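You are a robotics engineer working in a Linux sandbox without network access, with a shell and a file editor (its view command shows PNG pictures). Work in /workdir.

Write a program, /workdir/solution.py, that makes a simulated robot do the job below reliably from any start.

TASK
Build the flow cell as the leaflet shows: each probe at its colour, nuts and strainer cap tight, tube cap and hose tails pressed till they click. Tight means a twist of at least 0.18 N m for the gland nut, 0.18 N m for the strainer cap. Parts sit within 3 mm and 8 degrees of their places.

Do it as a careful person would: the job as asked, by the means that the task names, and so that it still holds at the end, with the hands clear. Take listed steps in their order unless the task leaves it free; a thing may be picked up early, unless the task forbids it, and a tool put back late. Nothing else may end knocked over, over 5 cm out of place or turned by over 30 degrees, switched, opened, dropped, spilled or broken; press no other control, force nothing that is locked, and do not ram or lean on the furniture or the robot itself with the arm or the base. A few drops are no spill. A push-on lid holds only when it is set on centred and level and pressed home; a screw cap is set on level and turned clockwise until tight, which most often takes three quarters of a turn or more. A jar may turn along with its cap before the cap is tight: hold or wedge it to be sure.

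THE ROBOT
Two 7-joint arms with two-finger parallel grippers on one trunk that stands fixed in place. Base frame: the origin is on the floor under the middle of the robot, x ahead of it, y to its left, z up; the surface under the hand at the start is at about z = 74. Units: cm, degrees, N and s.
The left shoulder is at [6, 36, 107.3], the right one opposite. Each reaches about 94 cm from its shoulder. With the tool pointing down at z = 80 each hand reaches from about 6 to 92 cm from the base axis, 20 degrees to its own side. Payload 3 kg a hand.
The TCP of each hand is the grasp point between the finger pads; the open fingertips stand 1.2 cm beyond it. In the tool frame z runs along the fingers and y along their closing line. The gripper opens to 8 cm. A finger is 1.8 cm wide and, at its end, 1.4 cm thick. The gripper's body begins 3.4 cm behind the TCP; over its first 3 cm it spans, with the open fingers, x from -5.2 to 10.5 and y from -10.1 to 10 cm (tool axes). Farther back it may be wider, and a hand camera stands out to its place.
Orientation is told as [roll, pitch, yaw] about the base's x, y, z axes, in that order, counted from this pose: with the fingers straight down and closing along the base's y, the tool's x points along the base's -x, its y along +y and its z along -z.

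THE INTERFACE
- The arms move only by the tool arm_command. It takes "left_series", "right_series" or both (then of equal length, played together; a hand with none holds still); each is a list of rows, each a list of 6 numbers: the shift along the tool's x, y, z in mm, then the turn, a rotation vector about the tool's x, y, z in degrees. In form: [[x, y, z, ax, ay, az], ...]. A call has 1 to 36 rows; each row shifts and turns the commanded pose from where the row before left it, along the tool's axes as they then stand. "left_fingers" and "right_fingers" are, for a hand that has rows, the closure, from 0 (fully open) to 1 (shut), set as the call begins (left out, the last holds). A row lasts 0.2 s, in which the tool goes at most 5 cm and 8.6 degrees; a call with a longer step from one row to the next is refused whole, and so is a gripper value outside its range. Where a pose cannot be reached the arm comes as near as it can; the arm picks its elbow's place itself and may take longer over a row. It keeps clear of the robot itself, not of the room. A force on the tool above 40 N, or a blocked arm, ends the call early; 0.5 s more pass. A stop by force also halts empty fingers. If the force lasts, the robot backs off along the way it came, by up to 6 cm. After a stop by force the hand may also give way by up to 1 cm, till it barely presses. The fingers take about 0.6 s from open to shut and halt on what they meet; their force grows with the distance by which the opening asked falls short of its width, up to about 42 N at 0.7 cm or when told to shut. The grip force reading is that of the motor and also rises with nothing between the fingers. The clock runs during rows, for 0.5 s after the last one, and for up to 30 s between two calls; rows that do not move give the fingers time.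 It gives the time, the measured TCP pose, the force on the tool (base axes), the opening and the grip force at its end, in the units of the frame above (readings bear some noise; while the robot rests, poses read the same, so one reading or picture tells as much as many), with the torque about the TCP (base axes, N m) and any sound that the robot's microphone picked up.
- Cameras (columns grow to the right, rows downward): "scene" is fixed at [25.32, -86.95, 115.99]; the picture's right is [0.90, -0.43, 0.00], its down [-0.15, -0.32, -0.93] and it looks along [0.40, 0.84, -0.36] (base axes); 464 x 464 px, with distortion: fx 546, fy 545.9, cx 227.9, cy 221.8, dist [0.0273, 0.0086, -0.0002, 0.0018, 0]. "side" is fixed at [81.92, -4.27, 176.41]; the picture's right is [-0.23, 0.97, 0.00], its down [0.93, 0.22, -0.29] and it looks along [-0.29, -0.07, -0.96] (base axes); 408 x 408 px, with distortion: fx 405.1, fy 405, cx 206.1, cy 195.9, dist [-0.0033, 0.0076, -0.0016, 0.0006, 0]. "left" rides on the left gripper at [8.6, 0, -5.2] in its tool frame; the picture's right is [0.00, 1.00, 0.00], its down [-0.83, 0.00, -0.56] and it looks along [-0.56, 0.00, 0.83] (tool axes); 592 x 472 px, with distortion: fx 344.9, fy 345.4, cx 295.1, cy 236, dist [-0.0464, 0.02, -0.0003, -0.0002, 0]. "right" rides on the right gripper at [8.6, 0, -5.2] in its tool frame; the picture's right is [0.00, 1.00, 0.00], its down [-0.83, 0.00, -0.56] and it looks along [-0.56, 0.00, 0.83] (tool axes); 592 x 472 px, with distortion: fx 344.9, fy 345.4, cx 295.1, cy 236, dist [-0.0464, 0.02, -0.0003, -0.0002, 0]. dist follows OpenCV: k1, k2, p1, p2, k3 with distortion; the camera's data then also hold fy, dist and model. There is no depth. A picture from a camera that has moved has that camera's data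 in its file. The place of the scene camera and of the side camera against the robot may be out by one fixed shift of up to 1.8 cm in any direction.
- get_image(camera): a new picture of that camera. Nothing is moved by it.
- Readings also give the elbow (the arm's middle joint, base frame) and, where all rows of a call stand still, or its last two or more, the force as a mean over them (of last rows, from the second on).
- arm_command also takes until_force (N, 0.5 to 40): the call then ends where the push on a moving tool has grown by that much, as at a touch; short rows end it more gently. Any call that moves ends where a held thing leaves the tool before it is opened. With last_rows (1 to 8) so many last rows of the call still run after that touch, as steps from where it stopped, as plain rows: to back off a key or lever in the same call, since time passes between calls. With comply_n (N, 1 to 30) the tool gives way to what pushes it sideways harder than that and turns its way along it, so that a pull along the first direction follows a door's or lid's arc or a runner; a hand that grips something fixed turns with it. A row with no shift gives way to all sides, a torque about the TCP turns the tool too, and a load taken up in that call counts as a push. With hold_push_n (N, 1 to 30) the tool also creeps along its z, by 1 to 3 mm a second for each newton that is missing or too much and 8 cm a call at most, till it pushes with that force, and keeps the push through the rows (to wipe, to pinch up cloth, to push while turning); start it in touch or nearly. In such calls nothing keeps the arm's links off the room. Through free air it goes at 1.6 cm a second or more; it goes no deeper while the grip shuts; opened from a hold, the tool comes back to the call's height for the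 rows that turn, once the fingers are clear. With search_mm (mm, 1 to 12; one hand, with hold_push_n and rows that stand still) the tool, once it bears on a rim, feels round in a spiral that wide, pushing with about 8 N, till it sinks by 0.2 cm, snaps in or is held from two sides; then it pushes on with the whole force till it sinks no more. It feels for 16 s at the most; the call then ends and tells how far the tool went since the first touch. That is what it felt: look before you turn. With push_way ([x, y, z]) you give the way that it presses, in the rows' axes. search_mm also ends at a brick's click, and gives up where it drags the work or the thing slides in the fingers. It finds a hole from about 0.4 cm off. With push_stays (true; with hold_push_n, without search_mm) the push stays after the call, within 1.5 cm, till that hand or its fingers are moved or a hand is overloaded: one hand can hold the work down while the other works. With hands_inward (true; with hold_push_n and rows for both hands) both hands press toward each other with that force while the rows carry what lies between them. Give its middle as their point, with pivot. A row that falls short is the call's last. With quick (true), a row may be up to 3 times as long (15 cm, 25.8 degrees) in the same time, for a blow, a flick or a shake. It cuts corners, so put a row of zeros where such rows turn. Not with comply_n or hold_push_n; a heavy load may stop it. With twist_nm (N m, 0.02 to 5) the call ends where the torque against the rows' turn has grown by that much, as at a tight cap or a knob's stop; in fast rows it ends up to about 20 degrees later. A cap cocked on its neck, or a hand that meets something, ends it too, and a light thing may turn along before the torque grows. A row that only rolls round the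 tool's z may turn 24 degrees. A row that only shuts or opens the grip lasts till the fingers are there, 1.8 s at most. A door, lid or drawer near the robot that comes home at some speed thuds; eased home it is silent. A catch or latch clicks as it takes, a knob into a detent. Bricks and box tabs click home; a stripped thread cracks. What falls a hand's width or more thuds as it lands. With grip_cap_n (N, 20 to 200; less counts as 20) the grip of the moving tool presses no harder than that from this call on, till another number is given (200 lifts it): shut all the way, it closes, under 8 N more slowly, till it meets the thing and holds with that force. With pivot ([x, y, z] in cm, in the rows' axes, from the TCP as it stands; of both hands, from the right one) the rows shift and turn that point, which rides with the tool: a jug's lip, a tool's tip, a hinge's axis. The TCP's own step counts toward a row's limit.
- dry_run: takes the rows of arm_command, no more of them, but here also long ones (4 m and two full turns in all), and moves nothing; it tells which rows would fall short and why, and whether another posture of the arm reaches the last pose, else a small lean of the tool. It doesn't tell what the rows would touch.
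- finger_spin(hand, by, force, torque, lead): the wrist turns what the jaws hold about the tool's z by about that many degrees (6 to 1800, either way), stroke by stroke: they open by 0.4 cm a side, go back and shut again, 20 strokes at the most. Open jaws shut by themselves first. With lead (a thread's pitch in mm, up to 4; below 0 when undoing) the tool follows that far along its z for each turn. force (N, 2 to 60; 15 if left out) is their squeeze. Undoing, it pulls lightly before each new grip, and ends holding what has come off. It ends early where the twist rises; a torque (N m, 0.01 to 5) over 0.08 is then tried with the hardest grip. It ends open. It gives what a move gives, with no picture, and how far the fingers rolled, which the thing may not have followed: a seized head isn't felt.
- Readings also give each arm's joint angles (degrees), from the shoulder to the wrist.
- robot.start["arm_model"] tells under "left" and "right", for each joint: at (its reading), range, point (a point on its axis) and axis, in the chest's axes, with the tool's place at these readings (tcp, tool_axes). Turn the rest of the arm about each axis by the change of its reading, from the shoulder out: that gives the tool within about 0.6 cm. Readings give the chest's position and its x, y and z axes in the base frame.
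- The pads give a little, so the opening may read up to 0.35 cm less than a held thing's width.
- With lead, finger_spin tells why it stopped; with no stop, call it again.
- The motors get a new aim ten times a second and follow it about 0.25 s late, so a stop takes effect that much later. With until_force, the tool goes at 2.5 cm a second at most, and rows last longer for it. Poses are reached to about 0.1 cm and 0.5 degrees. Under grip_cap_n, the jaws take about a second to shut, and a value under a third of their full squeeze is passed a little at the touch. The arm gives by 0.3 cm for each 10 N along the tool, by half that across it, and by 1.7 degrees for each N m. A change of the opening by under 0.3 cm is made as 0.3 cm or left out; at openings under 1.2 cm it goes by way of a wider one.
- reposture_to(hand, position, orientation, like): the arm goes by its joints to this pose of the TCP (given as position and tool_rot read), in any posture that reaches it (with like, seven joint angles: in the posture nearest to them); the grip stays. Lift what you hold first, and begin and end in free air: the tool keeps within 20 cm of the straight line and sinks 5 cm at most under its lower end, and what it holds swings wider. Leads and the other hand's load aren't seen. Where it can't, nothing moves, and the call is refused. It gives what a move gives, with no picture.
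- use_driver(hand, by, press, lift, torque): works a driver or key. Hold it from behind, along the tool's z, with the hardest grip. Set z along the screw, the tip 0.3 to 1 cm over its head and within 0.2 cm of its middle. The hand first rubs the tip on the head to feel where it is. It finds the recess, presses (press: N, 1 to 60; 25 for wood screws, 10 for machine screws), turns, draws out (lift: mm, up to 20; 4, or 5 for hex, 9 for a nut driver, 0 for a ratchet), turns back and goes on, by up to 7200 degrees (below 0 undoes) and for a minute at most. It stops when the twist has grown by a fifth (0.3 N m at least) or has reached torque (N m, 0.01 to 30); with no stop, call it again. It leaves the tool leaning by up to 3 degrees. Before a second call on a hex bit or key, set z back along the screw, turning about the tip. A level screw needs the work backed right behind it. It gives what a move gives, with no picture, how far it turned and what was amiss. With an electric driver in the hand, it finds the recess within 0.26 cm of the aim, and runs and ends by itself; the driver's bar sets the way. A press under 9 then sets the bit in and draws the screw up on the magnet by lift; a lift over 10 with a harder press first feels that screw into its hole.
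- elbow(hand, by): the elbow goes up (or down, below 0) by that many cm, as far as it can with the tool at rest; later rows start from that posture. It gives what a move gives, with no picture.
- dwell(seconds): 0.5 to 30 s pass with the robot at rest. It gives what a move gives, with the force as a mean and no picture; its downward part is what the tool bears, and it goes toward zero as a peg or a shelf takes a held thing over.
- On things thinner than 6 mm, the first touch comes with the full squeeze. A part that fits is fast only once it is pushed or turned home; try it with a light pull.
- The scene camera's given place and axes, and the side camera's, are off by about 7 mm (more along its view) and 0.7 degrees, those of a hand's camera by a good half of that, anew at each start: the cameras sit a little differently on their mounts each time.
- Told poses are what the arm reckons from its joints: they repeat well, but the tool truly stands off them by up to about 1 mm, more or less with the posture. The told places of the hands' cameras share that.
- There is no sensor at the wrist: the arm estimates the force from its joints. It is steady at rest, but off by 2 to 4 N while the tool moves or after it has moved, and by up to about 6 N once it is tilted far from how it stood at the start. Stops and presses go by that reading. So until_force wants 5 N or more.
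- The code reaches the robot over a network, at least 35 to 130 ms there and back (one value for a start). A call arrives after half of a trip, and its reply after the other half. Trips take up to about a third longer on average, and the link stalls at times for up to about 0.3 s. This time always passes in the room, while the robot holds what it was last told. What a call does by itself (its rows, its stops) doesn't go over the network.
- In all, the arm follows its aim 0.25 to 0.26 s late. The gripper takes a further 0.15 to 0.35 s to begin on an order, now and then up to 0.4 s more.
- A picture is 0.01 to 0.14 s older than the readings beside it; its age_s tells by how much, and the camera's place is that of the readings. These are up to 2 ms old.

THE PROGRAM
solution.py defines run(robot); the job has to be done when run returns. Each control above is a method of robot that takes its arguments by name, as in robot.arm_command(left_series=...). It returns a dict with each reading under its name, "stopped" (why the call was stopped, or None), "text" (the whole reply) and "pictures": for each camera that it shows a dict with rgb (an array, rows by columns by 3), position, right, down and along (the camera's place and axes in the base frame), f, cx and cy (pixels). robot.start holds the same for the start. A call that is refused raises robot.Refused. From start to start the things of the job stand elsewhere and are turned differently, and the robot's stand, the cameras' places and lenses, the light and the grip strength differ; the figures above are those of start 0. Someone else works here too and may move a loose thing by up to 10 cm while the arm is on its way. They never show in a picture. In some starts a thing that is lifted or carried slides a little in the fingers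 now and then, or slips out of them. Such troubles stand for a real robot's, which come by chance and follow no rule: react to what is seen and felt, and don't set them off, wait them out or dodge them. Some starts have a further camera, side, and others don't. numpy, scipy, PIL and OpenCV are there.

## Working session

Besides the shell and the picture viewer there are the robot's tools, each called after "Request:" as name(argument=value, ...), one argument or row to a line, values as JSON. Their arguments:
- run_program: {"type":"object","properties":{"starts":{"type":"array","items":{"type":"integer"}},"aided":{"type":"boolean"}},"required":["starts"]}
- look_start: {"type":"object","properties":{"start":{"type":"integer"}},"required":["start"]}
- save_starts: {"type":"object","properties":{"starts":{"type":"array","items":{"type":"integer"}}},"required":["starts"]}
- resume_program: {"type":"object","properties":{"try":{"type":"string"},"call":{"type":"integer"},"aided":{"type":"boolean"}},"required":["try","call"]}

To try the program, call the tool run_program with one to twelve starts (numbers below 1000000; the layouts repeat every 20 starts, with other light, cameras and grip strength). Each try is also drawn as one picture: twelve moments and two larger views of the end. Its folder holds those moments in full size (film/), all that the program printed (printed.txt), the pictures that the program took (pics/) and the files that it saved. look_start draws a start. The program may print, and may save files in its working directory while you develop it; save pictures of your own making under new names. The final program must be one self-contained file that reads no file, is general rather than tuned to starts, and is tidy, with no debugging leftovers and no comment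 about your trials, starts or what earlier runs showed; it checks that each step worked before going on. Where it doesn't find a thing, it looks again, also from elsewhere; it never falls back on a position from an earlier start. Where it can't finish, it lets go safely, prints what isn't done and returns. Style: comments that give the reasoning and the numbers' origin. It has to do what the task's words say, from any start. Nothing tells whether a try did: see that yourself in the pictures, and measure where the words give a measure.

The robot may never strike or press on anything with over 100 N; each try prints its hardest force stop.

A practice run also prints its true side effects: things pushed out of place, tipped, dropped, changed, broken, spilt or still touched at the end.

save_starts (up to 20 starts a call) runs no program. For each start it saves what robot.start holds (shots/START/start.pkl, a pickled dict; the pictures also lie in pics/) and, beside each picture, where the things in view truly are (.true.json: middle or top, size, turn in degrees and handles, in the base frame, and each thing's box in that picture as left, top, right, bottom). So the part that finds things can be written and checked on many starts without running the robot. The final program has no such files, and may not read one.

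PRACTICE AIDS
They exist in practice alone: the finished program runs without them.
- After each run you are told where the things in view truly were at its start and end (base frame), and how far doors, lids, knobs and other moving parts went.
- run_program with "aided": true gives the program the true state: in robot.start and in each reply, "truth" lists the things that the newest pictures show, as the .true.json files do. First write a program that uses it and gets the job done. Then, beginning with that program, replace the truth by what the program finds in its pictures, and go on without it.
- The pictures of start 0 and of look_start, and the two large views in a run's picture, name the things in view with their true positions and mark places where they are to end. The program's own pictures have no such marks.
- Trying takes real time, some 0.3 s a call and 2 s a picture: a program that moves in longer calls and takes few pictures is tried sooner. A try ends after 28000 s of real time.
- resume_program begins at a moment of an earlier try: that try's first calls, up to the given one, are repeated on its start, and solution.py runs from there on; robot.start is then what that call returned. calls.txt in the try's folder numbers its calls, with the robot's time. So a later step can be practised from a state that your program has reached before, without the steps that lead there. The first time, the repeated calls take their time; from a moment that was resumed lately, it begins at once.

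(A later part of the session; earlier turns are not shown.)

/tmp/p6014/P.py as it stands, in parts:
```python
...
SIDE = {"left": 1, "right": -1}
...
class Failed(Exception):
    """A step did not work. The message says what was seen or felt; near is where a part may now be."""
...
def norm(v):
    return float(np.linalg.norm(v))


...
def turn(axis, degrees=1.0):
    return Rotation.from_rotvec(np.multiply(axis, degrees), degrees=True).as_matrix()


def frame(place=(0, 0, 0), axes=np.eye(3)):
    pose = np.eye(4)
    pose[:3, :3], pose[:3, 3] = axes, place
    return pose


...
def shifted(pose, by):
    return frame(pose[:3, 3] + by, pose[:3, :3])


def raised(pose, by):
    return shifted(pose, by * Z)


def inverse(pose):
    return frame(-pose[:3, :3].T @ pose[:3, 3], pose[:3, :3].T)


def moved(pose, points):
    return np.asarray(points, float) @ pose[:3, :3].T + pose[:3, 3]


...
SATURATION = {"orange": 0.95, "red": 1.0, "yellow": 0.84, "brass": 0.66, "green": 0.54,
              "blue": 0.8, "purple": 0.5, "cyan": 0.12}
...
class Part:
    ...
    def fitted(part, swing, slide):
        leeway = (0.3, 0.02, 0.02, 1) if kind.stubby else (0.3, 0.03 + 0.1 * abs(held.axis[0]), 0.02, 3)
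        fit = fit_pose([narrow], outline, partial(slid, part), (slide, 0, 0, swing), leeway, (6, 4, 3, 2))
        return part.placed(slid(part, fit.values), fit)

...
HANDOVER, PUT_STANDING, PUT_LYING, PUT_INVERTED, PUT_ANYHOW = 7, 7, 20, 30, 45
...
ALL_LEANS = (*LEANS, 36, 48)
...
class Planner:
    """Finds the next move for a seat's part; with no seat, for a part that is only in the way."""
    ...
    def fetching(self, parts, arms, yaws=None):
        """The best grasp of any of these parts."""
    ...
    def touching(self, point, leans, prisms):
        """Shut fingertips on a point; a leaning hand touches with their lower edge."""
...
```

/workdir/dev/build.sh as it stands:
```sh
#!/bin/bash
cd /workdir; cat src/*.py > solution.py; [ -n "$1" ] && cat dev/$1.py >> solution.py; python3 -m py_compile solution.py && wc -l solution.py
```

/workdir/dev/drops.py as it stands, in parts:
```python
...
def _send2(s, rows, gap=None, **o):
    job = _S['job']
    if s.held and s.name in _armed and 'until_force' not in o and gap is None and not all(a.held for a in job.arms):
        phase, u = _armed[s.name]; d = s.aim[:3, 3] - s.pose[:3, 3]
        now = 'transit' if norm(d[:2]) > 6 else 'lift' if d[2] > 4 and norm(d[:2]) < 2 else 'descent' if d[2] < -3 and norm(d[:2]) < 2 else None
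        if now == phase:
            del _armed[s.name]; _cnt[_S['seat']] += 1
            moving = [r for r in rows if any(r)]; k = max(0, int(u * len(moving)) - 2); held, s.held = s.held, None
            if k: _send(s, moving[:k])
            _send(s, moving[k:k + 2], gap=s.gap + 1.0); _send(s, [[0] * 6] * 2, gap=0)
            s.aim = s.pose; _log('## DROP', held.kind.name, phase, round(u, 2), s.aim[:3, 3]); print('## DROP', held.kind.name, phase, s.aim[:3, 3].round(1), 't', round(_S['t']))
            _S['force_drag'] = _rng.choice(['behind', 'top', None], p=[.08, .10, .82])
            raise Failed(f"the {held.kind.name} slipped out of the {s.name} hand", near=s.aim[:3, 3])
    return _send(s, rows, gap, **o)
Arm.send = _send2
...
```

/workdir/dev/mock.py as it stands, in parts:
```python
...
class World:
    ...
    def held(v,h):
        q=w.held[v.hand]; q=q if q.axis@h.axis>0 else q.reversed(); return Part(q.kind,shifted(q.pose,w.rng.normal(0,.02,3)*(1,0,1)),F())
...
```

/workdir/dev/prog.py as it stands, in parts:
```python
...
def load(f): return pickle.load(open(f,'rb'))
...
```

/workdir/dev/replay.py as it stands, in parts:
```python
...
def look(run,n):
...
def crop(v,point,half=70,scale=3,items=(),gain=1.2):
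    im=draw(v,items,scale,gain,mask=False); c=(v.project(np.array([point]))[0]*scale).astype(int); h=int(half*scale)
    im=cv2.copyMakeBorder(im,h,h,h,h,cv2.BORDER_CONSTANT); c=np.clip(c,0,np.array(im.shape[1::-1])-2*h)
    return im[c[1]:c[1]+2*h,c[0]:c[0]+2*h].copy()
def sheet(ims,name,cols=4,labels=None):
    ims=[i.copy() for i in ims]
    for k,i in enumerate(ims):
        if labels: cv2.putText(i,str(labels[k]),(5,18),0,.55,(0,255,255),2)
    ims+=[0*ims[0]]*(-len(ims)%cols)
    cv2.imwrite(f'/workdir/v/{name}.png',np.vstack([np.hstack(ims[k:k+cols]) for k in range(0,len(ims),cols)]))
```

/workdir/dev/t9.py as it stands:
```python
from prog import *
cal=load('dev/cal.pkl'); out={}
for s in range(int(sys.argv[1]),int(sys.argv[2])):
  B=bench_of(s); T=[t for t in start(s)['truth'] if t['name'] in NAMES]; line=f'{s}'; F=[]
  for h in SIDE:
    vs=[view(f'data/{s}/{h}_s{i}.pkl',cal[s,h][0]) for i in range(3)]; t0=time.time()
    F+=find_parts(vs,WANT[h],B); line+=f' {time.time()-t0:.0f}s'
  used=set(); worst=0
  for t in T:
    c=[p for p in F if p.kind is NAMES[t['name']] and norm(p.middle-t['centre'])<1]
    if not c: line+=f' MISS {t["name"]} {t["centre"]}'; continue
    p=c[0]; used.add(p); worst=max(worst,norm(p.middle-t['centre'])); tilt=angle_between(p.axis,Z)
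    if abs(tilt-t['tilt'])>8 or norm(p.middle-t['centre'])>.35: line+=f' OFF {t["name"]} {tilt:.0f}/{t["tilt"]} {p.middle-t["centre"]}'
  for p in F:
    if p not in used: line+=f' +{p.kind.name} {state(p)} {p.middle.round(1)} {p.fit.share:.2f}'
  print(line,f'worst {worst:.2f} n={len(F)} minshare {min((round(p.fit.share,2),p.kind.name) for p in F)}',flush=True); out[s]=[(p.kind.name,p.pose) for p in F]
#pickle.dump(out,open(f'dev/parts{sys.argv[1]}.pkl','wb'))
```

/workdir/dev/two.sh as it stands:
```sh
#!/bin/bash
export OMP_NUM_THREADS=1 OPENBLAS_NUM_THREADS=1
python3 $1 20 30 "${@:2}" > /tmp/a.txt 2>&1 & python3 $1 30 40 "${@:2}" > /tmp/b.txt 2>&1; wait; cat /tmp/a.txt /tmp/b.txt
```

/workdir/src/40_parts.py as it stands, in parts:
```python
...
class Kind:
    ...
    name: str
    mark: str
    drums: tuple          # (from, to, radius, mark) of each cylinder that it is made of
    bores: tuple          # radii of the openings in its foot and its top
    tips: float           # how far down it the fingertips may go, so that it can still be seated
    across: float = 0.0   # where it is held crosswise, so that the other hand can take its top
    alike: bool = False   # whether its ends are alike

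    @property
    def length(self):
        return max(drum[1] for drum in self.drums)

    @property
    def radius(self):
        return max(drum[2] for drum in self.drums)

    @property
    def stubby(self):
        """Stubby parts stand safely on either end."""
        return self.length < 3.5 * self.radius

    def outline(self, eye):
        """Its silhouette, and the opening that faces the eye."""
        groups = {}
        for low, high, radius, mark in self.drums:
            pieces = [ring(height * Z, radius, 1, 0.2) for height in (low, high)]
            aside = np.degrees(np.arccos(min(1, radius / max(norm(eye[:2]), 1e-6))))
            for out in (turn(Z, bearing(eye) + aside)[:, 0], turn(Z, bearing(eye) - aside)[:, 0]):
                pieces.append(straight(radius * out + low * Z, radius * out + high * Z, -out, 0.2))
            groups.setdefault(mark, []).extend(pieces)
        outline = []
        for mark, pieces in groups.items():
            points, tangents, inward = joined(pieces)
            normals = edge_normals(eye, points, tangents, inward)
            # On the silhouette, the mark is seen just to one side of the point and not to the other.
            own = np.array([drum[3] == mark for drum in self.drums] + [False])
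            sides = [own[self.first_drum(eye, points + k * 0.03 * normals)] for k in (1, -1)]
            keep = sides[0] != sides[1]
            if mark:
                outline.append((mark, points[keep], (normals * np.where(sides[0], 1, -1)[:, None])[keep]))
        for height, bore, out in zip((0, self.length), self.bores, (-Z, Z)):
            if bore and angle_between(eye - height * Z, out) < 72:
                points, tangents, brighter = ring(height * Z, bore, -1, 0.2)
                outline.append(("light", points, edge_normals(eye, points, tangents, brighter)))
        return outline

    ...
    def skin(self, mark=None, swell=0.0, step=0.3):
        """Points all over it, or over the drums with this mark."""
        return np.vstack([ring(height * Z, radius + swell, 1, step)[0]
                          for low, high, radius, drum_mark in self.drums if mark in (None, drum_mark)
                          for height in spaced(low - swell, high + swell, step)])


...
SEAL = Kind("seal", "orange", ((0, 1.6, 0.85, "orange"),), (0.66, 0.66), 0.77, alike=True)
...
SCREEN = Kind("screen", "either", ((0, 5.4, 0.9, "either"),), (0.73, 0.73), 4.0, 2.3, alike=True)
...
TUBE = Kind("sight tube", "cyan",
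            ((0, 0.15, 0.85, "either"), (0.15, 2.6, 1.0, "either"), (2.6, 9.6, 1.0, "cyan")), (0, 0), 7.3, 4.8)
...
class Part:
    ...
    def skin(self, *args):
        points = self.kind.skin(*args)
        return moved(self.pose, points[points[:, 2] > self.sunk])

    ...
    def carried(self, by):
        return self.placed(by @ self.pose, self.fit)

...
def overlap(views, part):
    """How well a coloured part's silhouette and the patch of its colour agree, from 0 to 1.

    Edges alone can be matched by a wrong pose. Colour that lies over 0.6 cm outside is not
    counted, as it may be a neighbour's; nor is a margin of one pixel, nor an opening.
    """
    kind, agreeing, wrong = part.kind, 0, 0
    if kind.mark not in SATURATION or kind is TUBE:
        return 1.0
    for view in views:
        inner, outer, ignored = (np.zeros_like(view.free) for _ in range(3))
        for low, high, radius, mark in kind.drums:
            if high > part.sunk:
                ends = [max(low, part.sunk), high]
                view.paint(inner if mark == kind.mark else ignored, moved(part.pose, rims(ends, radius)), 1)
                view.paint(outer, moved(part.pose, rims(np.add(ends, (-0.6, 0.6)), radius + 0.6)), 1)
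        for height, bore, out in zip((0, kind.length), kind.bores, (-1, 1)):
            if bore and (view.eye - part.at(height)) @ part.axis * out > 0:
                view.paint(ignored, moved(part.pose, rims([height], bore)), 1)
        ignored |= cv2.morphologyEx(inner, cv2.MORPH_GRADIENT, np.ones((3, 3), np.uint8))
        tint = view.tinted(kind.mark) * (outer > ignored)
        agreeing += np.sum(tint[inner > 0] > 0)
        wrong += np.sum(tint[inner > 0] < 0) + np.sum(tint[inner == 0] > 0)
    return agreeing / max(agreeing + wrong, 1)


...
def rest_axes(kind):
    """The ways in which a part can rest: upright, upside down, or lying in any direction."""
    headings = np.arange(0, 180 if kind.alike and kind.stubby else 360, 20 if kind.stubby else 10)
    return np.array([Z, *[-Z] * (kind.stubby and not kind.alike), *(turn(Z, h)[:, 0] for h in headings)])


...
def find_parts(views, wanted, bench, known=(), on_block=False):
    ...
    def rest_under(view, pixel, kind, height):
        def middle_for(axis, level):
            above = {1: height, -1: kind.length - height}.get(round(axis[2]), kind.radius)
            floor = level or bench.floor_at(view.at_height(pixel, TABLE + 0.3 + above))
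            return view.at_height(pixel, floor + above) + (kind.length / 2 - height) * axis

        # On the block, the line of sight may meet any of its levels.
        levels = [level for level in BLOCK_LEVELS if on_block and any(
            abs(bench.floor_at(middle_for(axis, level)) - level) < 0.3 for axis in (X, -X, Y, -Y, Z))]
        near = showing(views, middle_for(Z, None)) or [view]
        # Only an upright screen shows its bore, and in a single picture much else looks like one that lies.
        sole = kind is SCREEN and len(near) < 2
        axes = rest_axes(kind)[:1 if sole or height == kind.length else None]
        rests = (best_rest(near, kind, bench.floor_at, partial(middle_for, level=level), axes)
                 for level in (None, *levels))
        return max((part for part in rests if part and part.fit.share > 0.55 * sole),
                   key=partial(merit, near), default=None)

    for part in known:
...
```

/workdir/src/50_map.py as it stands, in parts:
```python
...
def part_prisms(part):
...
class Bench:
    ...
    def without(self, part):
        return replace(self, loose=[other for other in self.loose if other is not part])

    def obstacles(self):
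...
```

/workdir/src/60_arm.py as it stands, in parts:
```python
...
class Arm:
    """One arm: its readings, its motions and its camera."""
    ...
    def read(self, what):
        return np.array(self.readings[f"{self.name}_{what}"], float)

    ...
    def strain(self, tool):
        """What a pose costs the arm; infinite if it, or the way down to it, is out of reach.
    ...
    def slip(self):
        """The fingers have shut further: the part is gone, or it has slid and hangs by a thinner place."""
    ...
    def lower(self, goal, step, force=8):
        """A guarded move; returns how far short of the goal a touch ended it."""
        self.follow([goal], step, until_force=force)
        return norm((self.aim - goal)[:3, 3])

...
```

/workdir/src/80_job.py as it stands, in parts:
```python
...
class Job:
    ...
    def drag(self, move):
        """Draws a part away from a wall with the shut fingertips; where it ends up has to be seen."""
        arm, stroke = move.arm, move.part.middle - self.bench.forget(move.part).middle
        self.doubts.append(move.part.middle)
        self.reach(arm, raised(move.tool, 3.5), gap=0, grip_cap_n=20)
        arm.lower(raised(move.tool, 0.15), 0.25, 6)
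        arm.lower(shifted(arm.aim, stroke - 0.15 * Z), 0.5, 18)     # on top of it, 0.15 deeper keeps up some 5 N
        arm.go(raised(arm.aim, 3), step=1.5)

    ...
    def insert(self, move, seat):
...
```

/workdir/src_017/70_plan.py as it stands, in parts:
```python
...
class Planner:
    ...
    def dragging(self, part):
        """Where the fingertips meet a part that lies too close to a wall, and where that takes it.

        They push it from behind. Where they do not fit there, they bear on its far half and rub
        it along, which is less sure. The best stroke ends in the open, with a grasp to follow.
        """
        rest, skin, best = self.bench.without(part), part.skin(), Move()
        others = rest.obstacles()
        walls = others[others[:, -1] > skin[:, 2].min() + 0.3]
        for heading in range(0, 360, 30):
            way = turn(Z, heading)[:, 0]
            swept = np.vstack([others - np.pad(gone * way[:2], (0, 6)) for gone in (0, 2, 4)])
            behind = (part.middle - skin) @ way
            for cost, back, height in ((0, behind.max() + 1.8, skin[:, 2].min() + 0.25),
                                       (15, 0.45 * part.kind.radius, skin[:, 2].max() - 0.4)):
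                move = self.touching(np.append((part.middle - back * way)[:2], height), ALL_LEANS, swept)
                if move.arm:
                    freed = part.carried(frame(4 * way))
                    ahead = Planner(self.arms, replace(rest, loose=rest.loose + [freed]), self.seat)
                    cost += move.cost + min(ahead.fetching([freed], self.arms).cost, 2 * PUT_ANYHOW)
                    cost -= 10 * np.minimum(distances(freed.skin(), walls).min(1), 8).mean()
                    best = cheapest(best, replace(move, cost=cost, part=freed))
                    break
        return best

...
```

```bash
cd /workdir; cat > /tmp/e21.py <<'E'
import sys; sys.path.insert(0,'dev'); from ed import sub
sub(40,'''    def outline(self, eye):
        """Its silhouette''','''    @property
    def vivid(self):
        """Whether it has a strong colour; the sight tube is only tinged."""
        return SATURATION.get(self.mark, 0) > 0.3

    def outline(self, eye):
        """Its silhouette''')
sub(40,'''    if kind.mark not in SATURATION or kind is TUBE:
''','''    if not kind.vivid:
''')
sub(40,'''        sole = kind is SCREEN and len(near) < 2
        axes = rest_axes(kind)[:1 if sole or height == kind.length else None]
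''','''        axes = rest_axes(kind)[:1 if kind is SCREEN and (len(near) < 2 or height == kind.length) else None]
''')
sub(40,'''        return max((part for part in rests if part and part.fit.share > 0.55 * sole),
                   key=partial(merit, near), default=None)
''','''        # With no colour to go by, it takes more edges than fit by chance; a screen has few to show.
        least = 0 if kind.vivid else 7 if kind is SCREEN else 22
        return max((part for part in rests if part and part.fit.evidence > least),
                   key=partial(merit, near), default=None)
''')
sub(70,'''            swept = np.vstack([others - np.pad(gone * way[:2], (0, 6)) for gone in (0, 2, 4)])
            behind = (part.middle - skin) @ way
            for cost, back, height in ((0, behind.max() + 1.8, skin[:, 2].min() + 0.25),
                                       (15, 0.45 * part.kind.radius, skin[:, 2].max() - 0.4)):
                move = self.touching(np.append((part.middle - back * way)[:2], height), ALL_LEANS, swept)
                if move.arm:
                    freed = part.carried(frame(4 * way))
                    ahead = Planner(self.arms, replace(rest, loose=rest.loose + [freed]), self.seat)
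                    cost += move.cost + min(ahead.fetching([freed], self.arms).cost, 2 * PUT_ANYHOW)
''','''            # The obstacles as the hand meets them along a stroke of 4, in which it may sink by 0.4.
            swept = np.vstack([others + (*-gone * way[:2], 0, 0, 0, 0, 0, 0.4) for gone in (0, 2, 4)])
            pushing = 0, max((part.middle - skin) @ way) + 1.8, min(skin[:, 2]) + 0.7, part_prisms(part)
            rubbing = 15, 0.45 * part.kind.radius, max(skin[:, 2]) - 0.2, []
            for cost, back, height, own in (pushing, rubbing):
                start = np.append((part.middle - back * way)[:2], height)
                move = self.touching(start, ALL_LEANS, np.vstack([swept, *own]))
                if move.arm:
                    freed = part.carried(frame(4 * way))
                    ahead = Planner(self.arms, replace(rest, loose=rest.loose + [freed]), self.seat)
                    cost += move.cost + move.arm.strain(shifted(move.tool, 4 * way))
                    cost += min(ahead.fetching([freed], self.arms).cost, 2 * PUT_ANYHOW)
''')
sub(80,'''        arm.lower(raised(move.tool, 0.15), 0.25, 6)
        arm.lower(shifted(arm.aim, stroke - 0.15 * Z), 0.5, 18)     # on top of it, 0.15 deeper keeps up some 5 N
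''','''        arm.lower(raised(move.tool, -0.3), 0.25, 6)
        arm.lower(shifted(arm.aim, stroke - 0.1 * Z), 0.5, 18)     # on top of it, 0.1 deeper keeps up the pressure
''')
E
python3 /tmp/e21.py; python3 dev/t51.py; (dev/two.sh dev/t9.py > /tmp/t9_new.txt; cat /tmp/t9_new.txt | cut -c1-260)
```

```text
141 [76.08 -4.07 75.11] fetch inf None 1.2s
  blockers [] 1.2s
  drag 89.9869276899833 ('right', array([76.31, -3.72, 77.3 ]), array([165.,  36.]), array([-2.  , -3.46,  0.  ])) 16.4s
  then inf None
  drag 8.038900190142204 ('right', array([74.63, -6.81, 77.16]), array([ 30., -12.]), array([ 0., -4.,  0.])) 17.4s
  then 12.45039914031371 [ 83.2 -14.1]
140 [ 51.95 -13.75  76.3 ] fetch inf None 0.6s
  blockers [] 0.5s
  drag inf None 8.8s
124 [ 82.68 -13.47  75.05] fetch inf None 0.5s
  blockers [] 0.5s
  drag 59.07136597705711 ('right', array([ 83.15, -13.47,  77.36]), array([-180.,   36.]), array([-4.,  0.,  0.])) 9.1s
  then inf None
  drag -22.8421653793565 ('right', array([81.12, -9.27, 76.24]), array([-180.,   36.]), array([-2.  , -3.46,  0.  ])) 13.3s
  then 12.32865437971311 [-67.26  -8.04]
20 14s 4s +hose tail L [ 59.3 -36.8  75.6] 0.80 worst 0.24 n=16 minshare (np.float64(0.55), 'blue probe')
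21 13s 6s +hose tail L [ 54.6 -25.6  75.6] 0.72 worst 0.19 n=16 minshare (np.float64(0.6), 'sight tube')
22 15s 5s +hose tail L [ 52.8 -42.9  75.4] 0.74 worst 0.20 n=16 minshare (np.float64(0.62), 'blue probe')
23 16s 3s +hose tail L [ 65.8 -36.2  75.4] 0.75 worst 0.17 n=16 minshare (np.float64(0.58), 'blue probe')
24 13s 4s +hose tail L [ 56.1 -40.4  75.3] 0.71 worst 0.20 n=16 minshare (np.float64(0.6), 'blue probe')
25 13s 5s +hose tail L [ 53.4 -35.6  75.2] 0.61 worst 0.17 n=16 minshare (np.float64(0.61), 'hose tail')
26 12s 5s +hose tail L [ 51.8 -31.3  74.9] 0.72 worst 0.24 n=16 minshare (np.float64(0.63), 'yellow probe')
27 14s 13s +hose tail U [ 56.7 -23.2  76.8] 0.81 worst 0.29 n=16 minshare (np.float64(0.56), 'sight tube')
28 13s 12s +hose tail L [ 55.7 -33.1  75.5] 0.76 worst 0.14 n=16 minshare (np.float64(0.53), 'sight tube')
29 11s 7s +hose tail L [ 55.5 -24.2  75.5] 0.76 worst 0.23 n=16 minshare (np.float64(0.63), 'red probe')
30 10s 4s +hose tail L [ 55.4 -18.1  75.5] 0.82 worst 0.21 n=16 minshare (np.float64(0.62), 'red probe')
31 15s 13s +hose tail L [ 54.2 -38.8  75.4] 0.79 worst 0.21 n=16 minshare (np.float64(0.56), 'sight tube')
32 14s 18s +hose tail L [ 55.5 -38.4  75.4] 0.75 worst 0.31 n=16 minshare (np.float64(0.58), 'sight tube')
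33 13s 4s +hose tail L [ 57.6 -14.6  75.6] 0.85 worst 0.33 n=16 minshare (np.float64(0.58), 'red probe')
34 15s 38s +hose tail L [ 51.3 -37.7  75.5] 0.71 worst 0.24 n=16 minshare (np.float64(0.57), 'blue probe')
35 11s 6s +hose tail L [ 52.8 -31.5  74.9] 0.73 worst 0.25 n=16 minshare (np.float64(0.6), 'blue probe')
36 16s 6s +hose tail L [ 53.3 -29.3  75.3] 0.67 worst 0.16 n=16 minshare (np.float64(0.61), 'red probe')
37 15s 25s +hose tail L [ 50.4 -41.1  75.1] 0.72 worst 0.13 n=16 minshare (np.float64(0.56), 'sight tube')
38 15s 5s +hose tail L [ 57.6 -38.1  75.6] 0.82 worst 0.21 n=16 minshare (np.float64(0.59), 'blue probe')
39 12s 5s +hose tail L [ 54.4 -31.5  75.5] 0.70 worst 0.16 n=16 minshare (np.float64(0.6), 'sight tube')
```

```bash
cd /workdir; cat > /tmp/q.py <<'E'
import sys; sys.path.insert(0,'/workdir/dev')
from replay import *
st=load('data/20/start.pk')
v=look('016_start140',160); b=v.bench; arms=[Arm(None,h,dict(st)) for h in SIDE]
part=min((p for p in b.loose if p.kind is SEAL),key=lambda p:norm(p.middle-(52,-13.7,76)))
print(moved(inverse(b.block),part.middle), inverse(b.block)[:3,:3]@part.axis, [ (q.kind.name,moved(inverse(b.block),q.middle).round(1)) for q in b.fitted.values()])
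pl=Planner(arms,b,v.seats[2]); others=b.without(part).obstacles(); skin=part.skin()
for up in (0,.1,.2,.3,.4):
  for dz in (-.4,-.2,0):
    out=[]
    for heading in range(0,360,30):
        way=turn(Z,heading)[:,0]
        swept = np.vstack([others + (*-gone * way[:2], 0, 0, 0, 0, 0, up) for gone in (0, 2, 4)])
        m=pl.touching(np.append((part.middle-.45*.85*way)[:2],skin[:,2].max()+dz),ALL_LEANS,swept)
        if m.arm: out.append((heading,round(m.cost,1)))
    print(up,dz,out)
sheet([crop(v,part.middle,100,3)],'q',1)
E
python3 /tmp/q.py
```

```text
[ 8.89 -2.36 76.3 ] [ 0.01 -0.01  1.  ] [('seal', array([-6. ,  1. , 79.9])), ('seal', array([ 0. ,  1. , 79.9]))]
0 -0.4 [(0, np.float64(9.8)), (30, np.float64(7.1)), (60, np.float64(9.9))]
0 -0.2 [(0, np.float64(3.4)), (30, np.float64(3.1)), (60, np.float64(4.0)), (90, np.float64(5.8))]
0 0 [(0, np.float64(3.1)), (30, np.float64(2.8)), (60, np.float64(3.7)), (90, np.float64(5.5))]
0.1 -0.4 [(0, np.float64(12.8)), (30, np.float64(10.1)), (60, np.float64(12.9))]
0.1 -0.2 [(0, np.float64(3.7)), (30, np.float64(3.4)), (60, np.float64(4.4)), (90, np.float64(6.2))]
0.1 0 [(0, np.float64(3.2)), (30, np.float64(2.9)), (60, np.float64(3.8)), (90, np.float64(5.6))]
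0.2 -0.4 []
0.2 -0.2 [(0, np.float64(9.8)), (30, np.float64(7.1)), (60, np.float64(9.9))]
0.2 0 [(0, np.float64(3.4)), (30, np.float64(3.1)), (60, np.float64(4.0)), (90, np.float64(5.8))]
0.3 -0.4 []
0.3 -0.2 [(0, np.float64(12.8)), (30, np.float64(10.1)), (60, np.float64(12.9))]
0.3 0 [(0, np.float64(3.7)), (30, np.float64(3.4)), (60, np.float64(4.4)), (90, np.float64(6.2))]
0.4 -0.4 []
0.4 -0.2 []
0.4 0 [(0, np.float64(9.8)), (30, np.float64(7.1)), (60, np.float64(9.9))]
```

View /workdir/v/q.png

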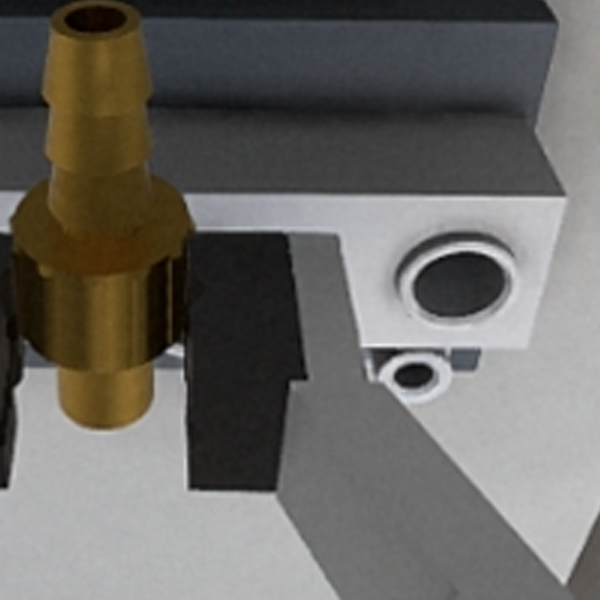

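```bash
cd /workdir; cat > /tmp/e22.py <<'E'
import sys; sys.path.insert(0,'dev'); from ed import sub
sub(70,'''            # The obstacles as the hand meets them along a stroke of 4, in which it may sink by 0.4.
            swept = np.vstack([others + (*-gone * way[:2], 0, 0, 0, 0, 0, 0.4) for gone in (0, 2, 4)])
            pushing = 0, max((part.middle - skin) @ way) + 1.8, min(skin[:, 2]) + 0.7, part_prisms(part)
            rubbing = 15, 0.45 * part.kind.radius, max(skin[:, 2]) - 0.2, []
''','''            # The obstacles as the hand meets them along a stroke of 4.
            swept = np.vstack([others - np.pad(gone * way[:2], (0, 6)) for gone in (0, 2, 4)])
            pushing = 0, max((part.middle - skin) @ way) + 1.8, min(skin[:, 2]) + 0.5, part_prisms(part)
            rubbing = 15, 0.45 * part.kind.radius, max(skin[:, 2]) - 0.35, []
''')
sub(80,'''raised(move.tool, -0.3), 0.25, 6)
        arm.lower(shifted(arm.aim, stroke''','''raised(move.tool, -0.15), 0.25, 6)
        arm.lower(shifted(arm.aim, stroke''')
E
python3 /tmp/e22.py; python3 dev/t51.py; cat /tmp/mockdrops.py | head -40; sed -n 1,200p dev/mock.py
```

```text
141 [76.08 -4.07 75.11] fetch inf None 1.4s
  blockers [] 1.3s
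  drag 36.136244860950114 ('right', array([76.11, -3.67, 77.15]), array([165.,  36.]), array([ 0., -4.,  0.])) 19.5s
  then 20.00880521981854 [ 59.2 -14.1]
140 [ 51.95 -13.75  76.3 ] fetch inf None 0.6s
  blockers [] 0.6s
  drag -17.023425665827304 ('left', array([ 51.76, -13.45,  78.13]), array([-90.,  12.]), array([2.  , 3.46, 0.  ])) 10.1s
  then 1.1217570704665496 [-60.   0.]
124 [ 82.68 -13.47  75.05] fetch inf None 0.6s
  blockers [] 0.6s
  drag 58.760453068703555 ('right', array([ 83.15, -13.47,  77.21]), array([-180.,   36.]), array([-4.,  0.,  0.])) 10.5s
  then inf None
  drag -23.093165945581546 ('right', array([81.12, -9.27, 76.04]), array([-180.,   36.]), array([-2.  , -3.46,  0.  ])) 13.9s
  then 12.32865437971311 [-67.26  -8.04]
import re,sys
src=open('/workdir/dev/mock.py').read()
src=src.replace("for s in range(int(sys.argv[1])","exec(open('/workdir/dev/hookdrops.py').read().replace('_pk.dump(','(lambda *a:0)(').replace(\"open(f\\\"look{_S['n']:04d}.pk\\\", 'wb')\",'0').replace(\"'log.txt'\",\"'/tmp/log.txt'\"),P.__dict__)\nfor s in range(int(sys.argv[1])").replace("w=World(s); patch(w);","w=World(s); P._cnt.clear(); w.start['pictures']={'scene':{'rgb':[s]}}; P._S['t']=0; patch(w);")
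sys.path.insert(0,'/workdir/dev'); exec(src)
"""kinematic mock with patched vision: python3 dev/mock.py 20 30 [fault rate] [seed] [v]"""
from prog import *
import io,contextlib,traceback
PP={**load('dev/parts20.pkl'),**load('dev/parts30.pkl')}; K={k.name:k for k in KINDS}
RATE=float(sys.argv[3]) if len(sys.argv)>3 else 0; SEED=int(sys.argv[4]) if len(sys.argv)>4 else 0; VERB=len(sys.argv)>5
class FV:
    def __init__(s,pic,mount,gap,offset=0.): s.tool=shifted(pic['tool'],offset); s.set_mount(mount); s.hand=pic['hand']
    def set_mount(s,m): s.pose=s.tool@m; s.eye=s.pose[:3,3]
    def without(s,p): list(p); return s
    def sees(s,pts):
        c=moved(inverse(s.pose),pts); return (c[:,2]>1)&(abs(c[:,0])<.84*c[:,2])&(abs(c[:,1])<.67*c[:,2])
class World:
    class Refused(Exception): pass
    def __init__(w,s):
        w.rng=np.random.default_rng(s+1000*SEED); w.B=bench_of(s); w.B.loose=[Part(K[n],p) for n,p in PP[s]]; w.seats=leaflet_steps(['blue','yellow','red'])
        st=start(s); w.T={h:Arm(None,h,st).pose for h in SIDE}; w.gap={h:8. for h in SIDE}; w.held={h:None for h in SIDE}; w.t=0; w.force={h:np.zeros(3) for h in SIDE}
        w.turned=Counter(); w.clicked=set(); w.log=[]; w.pics=0; w.joints={h:HOME_JOINTS for h in SIDE}; w.start=w.reply(None); w.sink=0
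    def reply(w,stopped,**k):
        o=dict(stopped=stopped,text=str(stopped),time_s=w.t,**k)
        for h in SIDE:
            o[h+'_position']=w.T[h][:3,3]+w.rng.normal(0,.01,3); o[h+'_tool_rot']=Rotation.from_matrix(w.T[h][:3,:3]@FINGERS_DOWN).as_euler('xyz',degrees=True)
            o[h+'_finger_gap']=w.gap[h]; o[h+'_ft_torque']=[0,0,0]; o[h+'_finger_force']=0; o[h+'_ft_force']=w.force[h]+w.rng.normal(0,.5,3); o[h+'_joint angles']=w.joints[h]
        return o
    def get_image(w,camera): w.pics+=1; return dict(pictures={camera:dict(tool=w.T[camera].copy(),hand=camera)})
    def seat_under(w,p):
        if p.kind.alike and p.axis[2]<0: p=p.reversed()
        for q in w.seats:
            if q.kind is p.kind and q not in w.B.fitted and norm((q.place(w.B,80)-p.at(0))[:2])<.3 and p.axis[2]>.98 and (not q.mate or q.mate in w.B.fitted): return q,p
        return None,p
    def land(w,p,spread):
        q,p=w.seat_under(p)
        if q and (p.at(0)[2]<q.entry or q in w.clicked):
            w.B.fitted[q]=Part(p.kind,frame(q.place(w.B,q.home if p.kind is FLOAT or q in w.clicked else 79.33 if p.kind is NUT else q.let_go))); return
        k=p.kind; tip=np.degrees(np.arctan2(k.drums[0][2],k.length/2))
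        for i in range(200):
            m=p.middle+w.rng.normal(0,spread+i*.05,3); ax=p.axis if spread<.5 else unit(w.rng.normal(0,1,3))
            ax=Z if angle_between(ax,Z)<tip else -Z if k.stubby and angle_between(ax,-Z)<tip else unit(ax*(1,1,0))
            if k.alike and ax[2]<0: ax=Z
            m[2]=w.B.floor_at(m)+(k.length/2 if ax[2] else k.radius); n=Part(k,along(m-k.length/2*ax,ax))
            if m[0]>44 and room(n.skin()+.03*Z,(1,1),w.B.obstacles())>0.005: break
        w.B.loose.append(n)
    def fingers(w,h,g):
        if g>w.gap[h]+.1 and w.held[h]:
            p=w.held[h]; w.held[h]=None
            if isinstance(p,Part) and not any(w.held.values()): w.land(p.carried(w.T[h]),.03)
        if w.held[h]: return
        if g<w.gap[h]:
            o=[x for x in SIDE if x!=h][0]
            for tag,p in [(p,p) for p in w.B.loose]+list(w.B.fitted.items())[::-1]+([(None,w.held[o].carried(w.T[o]))] if isinstance(w.held[o],Part) else []):
                q=p.carried(inverse(w.T[h])); hh=np.clip((.5*Z-q.at(0))@q.axis,0,q.kind.length)
                if endwise(q): hh=q.kind.length/2
                if abs(q.at(hh)[1])>w.gap[h]/2 or norm(q.at(hh)[::2])>2: continue
                ax=Y*np.sign(q.axis[1]) if endwise(q) else unit(q.axis*(1,0,1)); q=q.placed(along(q.at(hh)*(1,0,1)-hh*ax,ax))
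                if contact(q)[1]>0 and contact(q)[0]>g:
                    w.gap[h]=contact(q)[0]-.05
                    if isinstance(tag,Seat): w.held[h]=tag
                    else:
                        w.held[h]=q
                        if tag: w.B.loose.remove(tag)
                    return
        w.gap[h]=g
    def arm_command(w,**k):
        h='left' if 'left_series' in k else 'right'; rows=k[h+'_series']; heard={}; assert 1<=len(rows)<=36; stop=None
        for r in rows:
            if norm(r[:3])>50 or norm(r[3:])>(24 if norm(r[3:5])<1e-9 else 8.6): raise w.Refused('long row')
        if h+'_fingers' in k: w.fingers(h,8*(1-k[h+'_fingers']))
        if 'search_mm' in k: w.T[h]=raised(w.T[h],-.3); w.t+=4; w.free=True; return w.reply('sank')
        rim=w.rng.random()<.3+RATE
        for r in rows:
            w.t+=.2; old=w.T[h]; new=old@frame(np.array(r[:3])/10,turn(r[3:])); p=w.held[h]
            if isinstance(p,Seat):
                w.turned[p]+=r[5]; w.B.fitted[p]=Part(p.kind,frame(p.place(w.B,p.home+.43*max(0,1-w.turned[p]/1000))))
                if w.turned[p]>1000: w.T[h]=new; stop='torque'; break
            floor=None; q=None
            if isinstance(p,Part):
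                q,n=w.seat_under(p.carried(new)); o=p.carried(old); low=n.skin()[:,2].min()
                floor=(q.home if q in w.clicked or q.kind is FLOAT else 79.33 if q.kind is NUT else q.let_go) if q else w.B.floor_at(n.middle)
                if q and rim and 'until_force' in k and o.skin()[:,2].min()>q.entry-.05 and q.kind not in PROBES.values(): floor=q.entry
            elif w.gap[h]<.3:
                low=moved(new,finger_points(0.))[:,2].min()
                for s,f in w.B.fitted.items():
                    if s.finish=='click' and norm((f.middle-new[:3,3])[:2])<1.5: q,floor=s,f.at(f.kind.length)[2]
            w.force[h]=np.zeros(3)
            if floor is not None and low<floor-1e-3:
                new=raised(new,floor-low)
                if 'until_force' in k: w.T[h]=new; stop='force'; w.sink=0; break
                w.sink+=floor-low; w.force[h]=Z*33*w.sink
                if q and q.finish=='click' and w.sink>.65 and w.rng.random()>3*RATE and q not in w.clicked:
                    w.clicked.add(q); heard=dict(heard='snap'); w.force[h]*=0
                    if q in w.B.fitted: w.B.fitted[q]=q.expected(w.B)
            w.T[h]=new
            if new[2,3]<92 or new[0,3]>66:
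                c=room(moved(new,np.vstack([HAND_BODY,finger_points(round(w.gap[h]+.1,1))])),(1,1),w.B.obstacles())
                if c==0 and not p and w.gap[h]>.3:
                    w.log.append(f'HIT {h}{new[:3,3].round(0)}' if 'until_force' not in k else 'touch'); w.T[h]=old; stop='blocked'; break
            if Arm(None,h,w.start).posture(new)[1]>72: w.log.append(f'REACH{new[:3,3].round(0)}')
            if isinstance(p,Part) and norm(r[:3])>15 and sum(map(bool,w.held.values()))==1 and w.rng.random()<RATE/12:
                if w.rng.random()<.5: w.held[h]=None; w.gap[h]=0; w.land(p.carried(new),3); w.log.append('slip:'+p.kind.name); stop='left the tool'; break
                n=p.carried(frame(-new[2,:3]*w.rng.uniform(.1,.5)*(1,0,1)))
                if contact(n)[1]>.2 and contact(n)[0]==contact(p)[0]: w.held[h]=n; w.log.append('slide')
            if not p and w.rng.random()<RATE/10 and r[2]>3:
                for n in w.B.loose:
                    if norm(n.middle-new[:3,3])<9: w.B.loose.remove(n); w.land(n,4 if n.lying else .49); w.log.append('moved:'+n.kind.name); break
        w.t+=.6; return w.reply(stop,**heard)
def patch(w):
    F=lambda v=None:Fit(np.array(v if v is not None else []),90,100); xyy=lambda T:[*T[:2,3],bearing(T[:3,0])]
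    seen=lambda vs,p:any(v.sees(p.middle[None])[0] for v in vs)
    noisy=lambda p:Part(p.kind,shifted(p.pose,w.rng.normal(0,.02,3)),F())
    P.View=FV; P.find_leaflet=lambda v:F(xyy(w.B.leaflet)); P.find_block=lambda v:F(xyy(w.B.block)); P.find_tray=lambda v,s:F(xyy(w.B.trays[s]))
    P.spot_block=lambda c:np.array(xyy(w.B.block)); P.calibrate=lambda v,b:(TOLD_MOUNT,F([*xyy(w.B.block),0])); P.label_colours=lambda v,b:['blue','yellow','red']
    def find_parts(vs,want,b,known,on):
        want=Counter(want); o=[]
        for p in w.B.loose:
            if want[p.kind]>0 and seen(vs,p) and all(norm(p.middle-q.middle)>.7 for q in known) and w.rng.random()>RATE/2: o.append(noisy(p)); want[p.kind]-=1
        return o
    P.find_parts=find_parts
    P.relocate=lambda vs,p,f:next((noisy(q) for q in w.B.loose if q.kind is p.kind and seen(vs,q) and norm(q.middle-p.middle)<1.5 and w.rng.random()>RATE/3),None)
    def held(v,h):
        q=w.held[v.hand]; q=q if q.axis@h.axis>0 else q.reversed(); return Part(q.kind,shifted(q.pose,w.rng.normal(0,.02,3)*(1,0,1)),F())
    P.refit_held=held; P.refit=lambda vs,p,*a:p.placed(p.pose,F())
    def block(vs,b,near):
        assert vs[0].sees(moved(b,[near]))[0],'port out of view'; return w.B.block,F()
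    P.refit_block=block
    P.find_in_port=lambda vs,p,d:next((noisy(q) for q in w.B.fitted.values() if q.kind is p.kind and seen(vs,q) and norm((q.middle-p.middle)[:2])<1 and w.rng.random()>RATE),None)
for s in range(int(sys.argv[1]),int(sys.argv[2])):
    w=World(s); patch(w); t0=time.time(); buf=io.StringIO()
    try:
        with contextlib.redirect_stdout(buf): P.run(w)
    except Exception: print(traceback.format_exc()[-900:])
    out=buf.getvalue().strip().split('\n'); ok=len(w.B.fitted)==16 and len(w.clicked)==3 and sum(t>1000 for t in w.turned.values())==4
    print(s-20,'OK' if ok else f'BAD {[str(q) for q in w.seats if q not in w.B.fitted]} {len(w.clicked)} {[round(t) for t in w.turned.values()]}',f'sim {w.t:.0f}s cpu {time.time()-t0:.0f}s pics {w.pics} msgs {len(out)-1}',dict(Counter(w.log)),out[-1][:100],flush=True)
    if VERB or not ok or (RATE==0 and len(out)>1): print('   '+'\n   '.join(f'{n}x {l}' for l,n in Counter(out[:-1]).items()))
```

```bash
cd /workdir; python3 - <<'E'
s=open('dev/drops.py').read()
s=s.replace('''            raise Failed(f"the {held.kind.name} slipped out of the {s.name} hand", near=s.aim[:3, 3])
''','''            s.held = held; raise s.slip()
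''').replace("p=[.08, .10, .82]","p=[.05, .07, .88]")
open('dev/drops.py','w').write(s)
E
cat dev/hook.py dev/drops.py > dev/hookdrops.py; time dev/two.sh dev/mock.py 0 | cut -c1-220
```

```text
0 OK sim 721s cpu 23s pics 107 msgs 0 {} The flow cell is built.
1 OK sim 710s cpu 20s pics 110 msgs 0 {} The flow cell is built.
2 OK sim 679s cpu 12s pics 107 msgs 0 {} The flow cell is built.
3 OK sim 692s cpu 13s pics 107 msgs 0 {} The flow cell is built.
4 OK sim 749s cpu 22s pics 115 msgs 0 {} The flow cell is built.
5 OK sim 686s cpu 14s pics 107 msgs 0 {} The flow cell is built.
6 OK sim 639s cpu 12s pics 103 msgs 0 {} The flow cell is built.
7 OK sim 657s cpu 14s pics 104 msgs 0 {} The flow cell is built.
8 OK sim 665s cpu 10s pics 107 msgs 0 {} The flow cell is built.
9 OK sim 679s cpu 10s pics 107 msgs 0 {} The flow cell is built.
10 OK sim 651s cpu 17s pics 105 msgs 0 {} The flow cell is built.
11 OK sim 696s cpu 16s pics 110 msgs 0 {} The flow cell is built.
12 OK sim 714s cpu 25s pics 110 msgs 0 {} The flow cell is built.
13 OK sim 691s cpu 12s pics 110 msgs 0 {} The flow cell is built.
14 OK sim 684s cpu 12s pics 106 msgs 0 {} The flow cell is built.
15 OK sim 681s cpu 33s pics 106 msgs 0 {} The flow cell is built.
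16 OK sim 709s cpu 32s pics 110 msgs 0 {} The flow cell is built.
17 OK sim 685s cpu 14s pics 109 msgs 0 {} The flow cell is built.
18 OK sim 710s cpu 11s pics 107 msgs 0 {} The flow cell is built.
19 OK sim 729s cpu 18s pics 109 msgs 0 {} The flow cell is built.
real	3m9.078s
user	5m29.373s
sys	0m6.207s
```

```bash
cd /workdir; cp -r src src_018; dev/build.sh hook; (nice dev/two.sh dev/mock.py 0.1 3 > /tmp/mock_f.txt 2>&1 &)
```

```text
2450 solution.py
```

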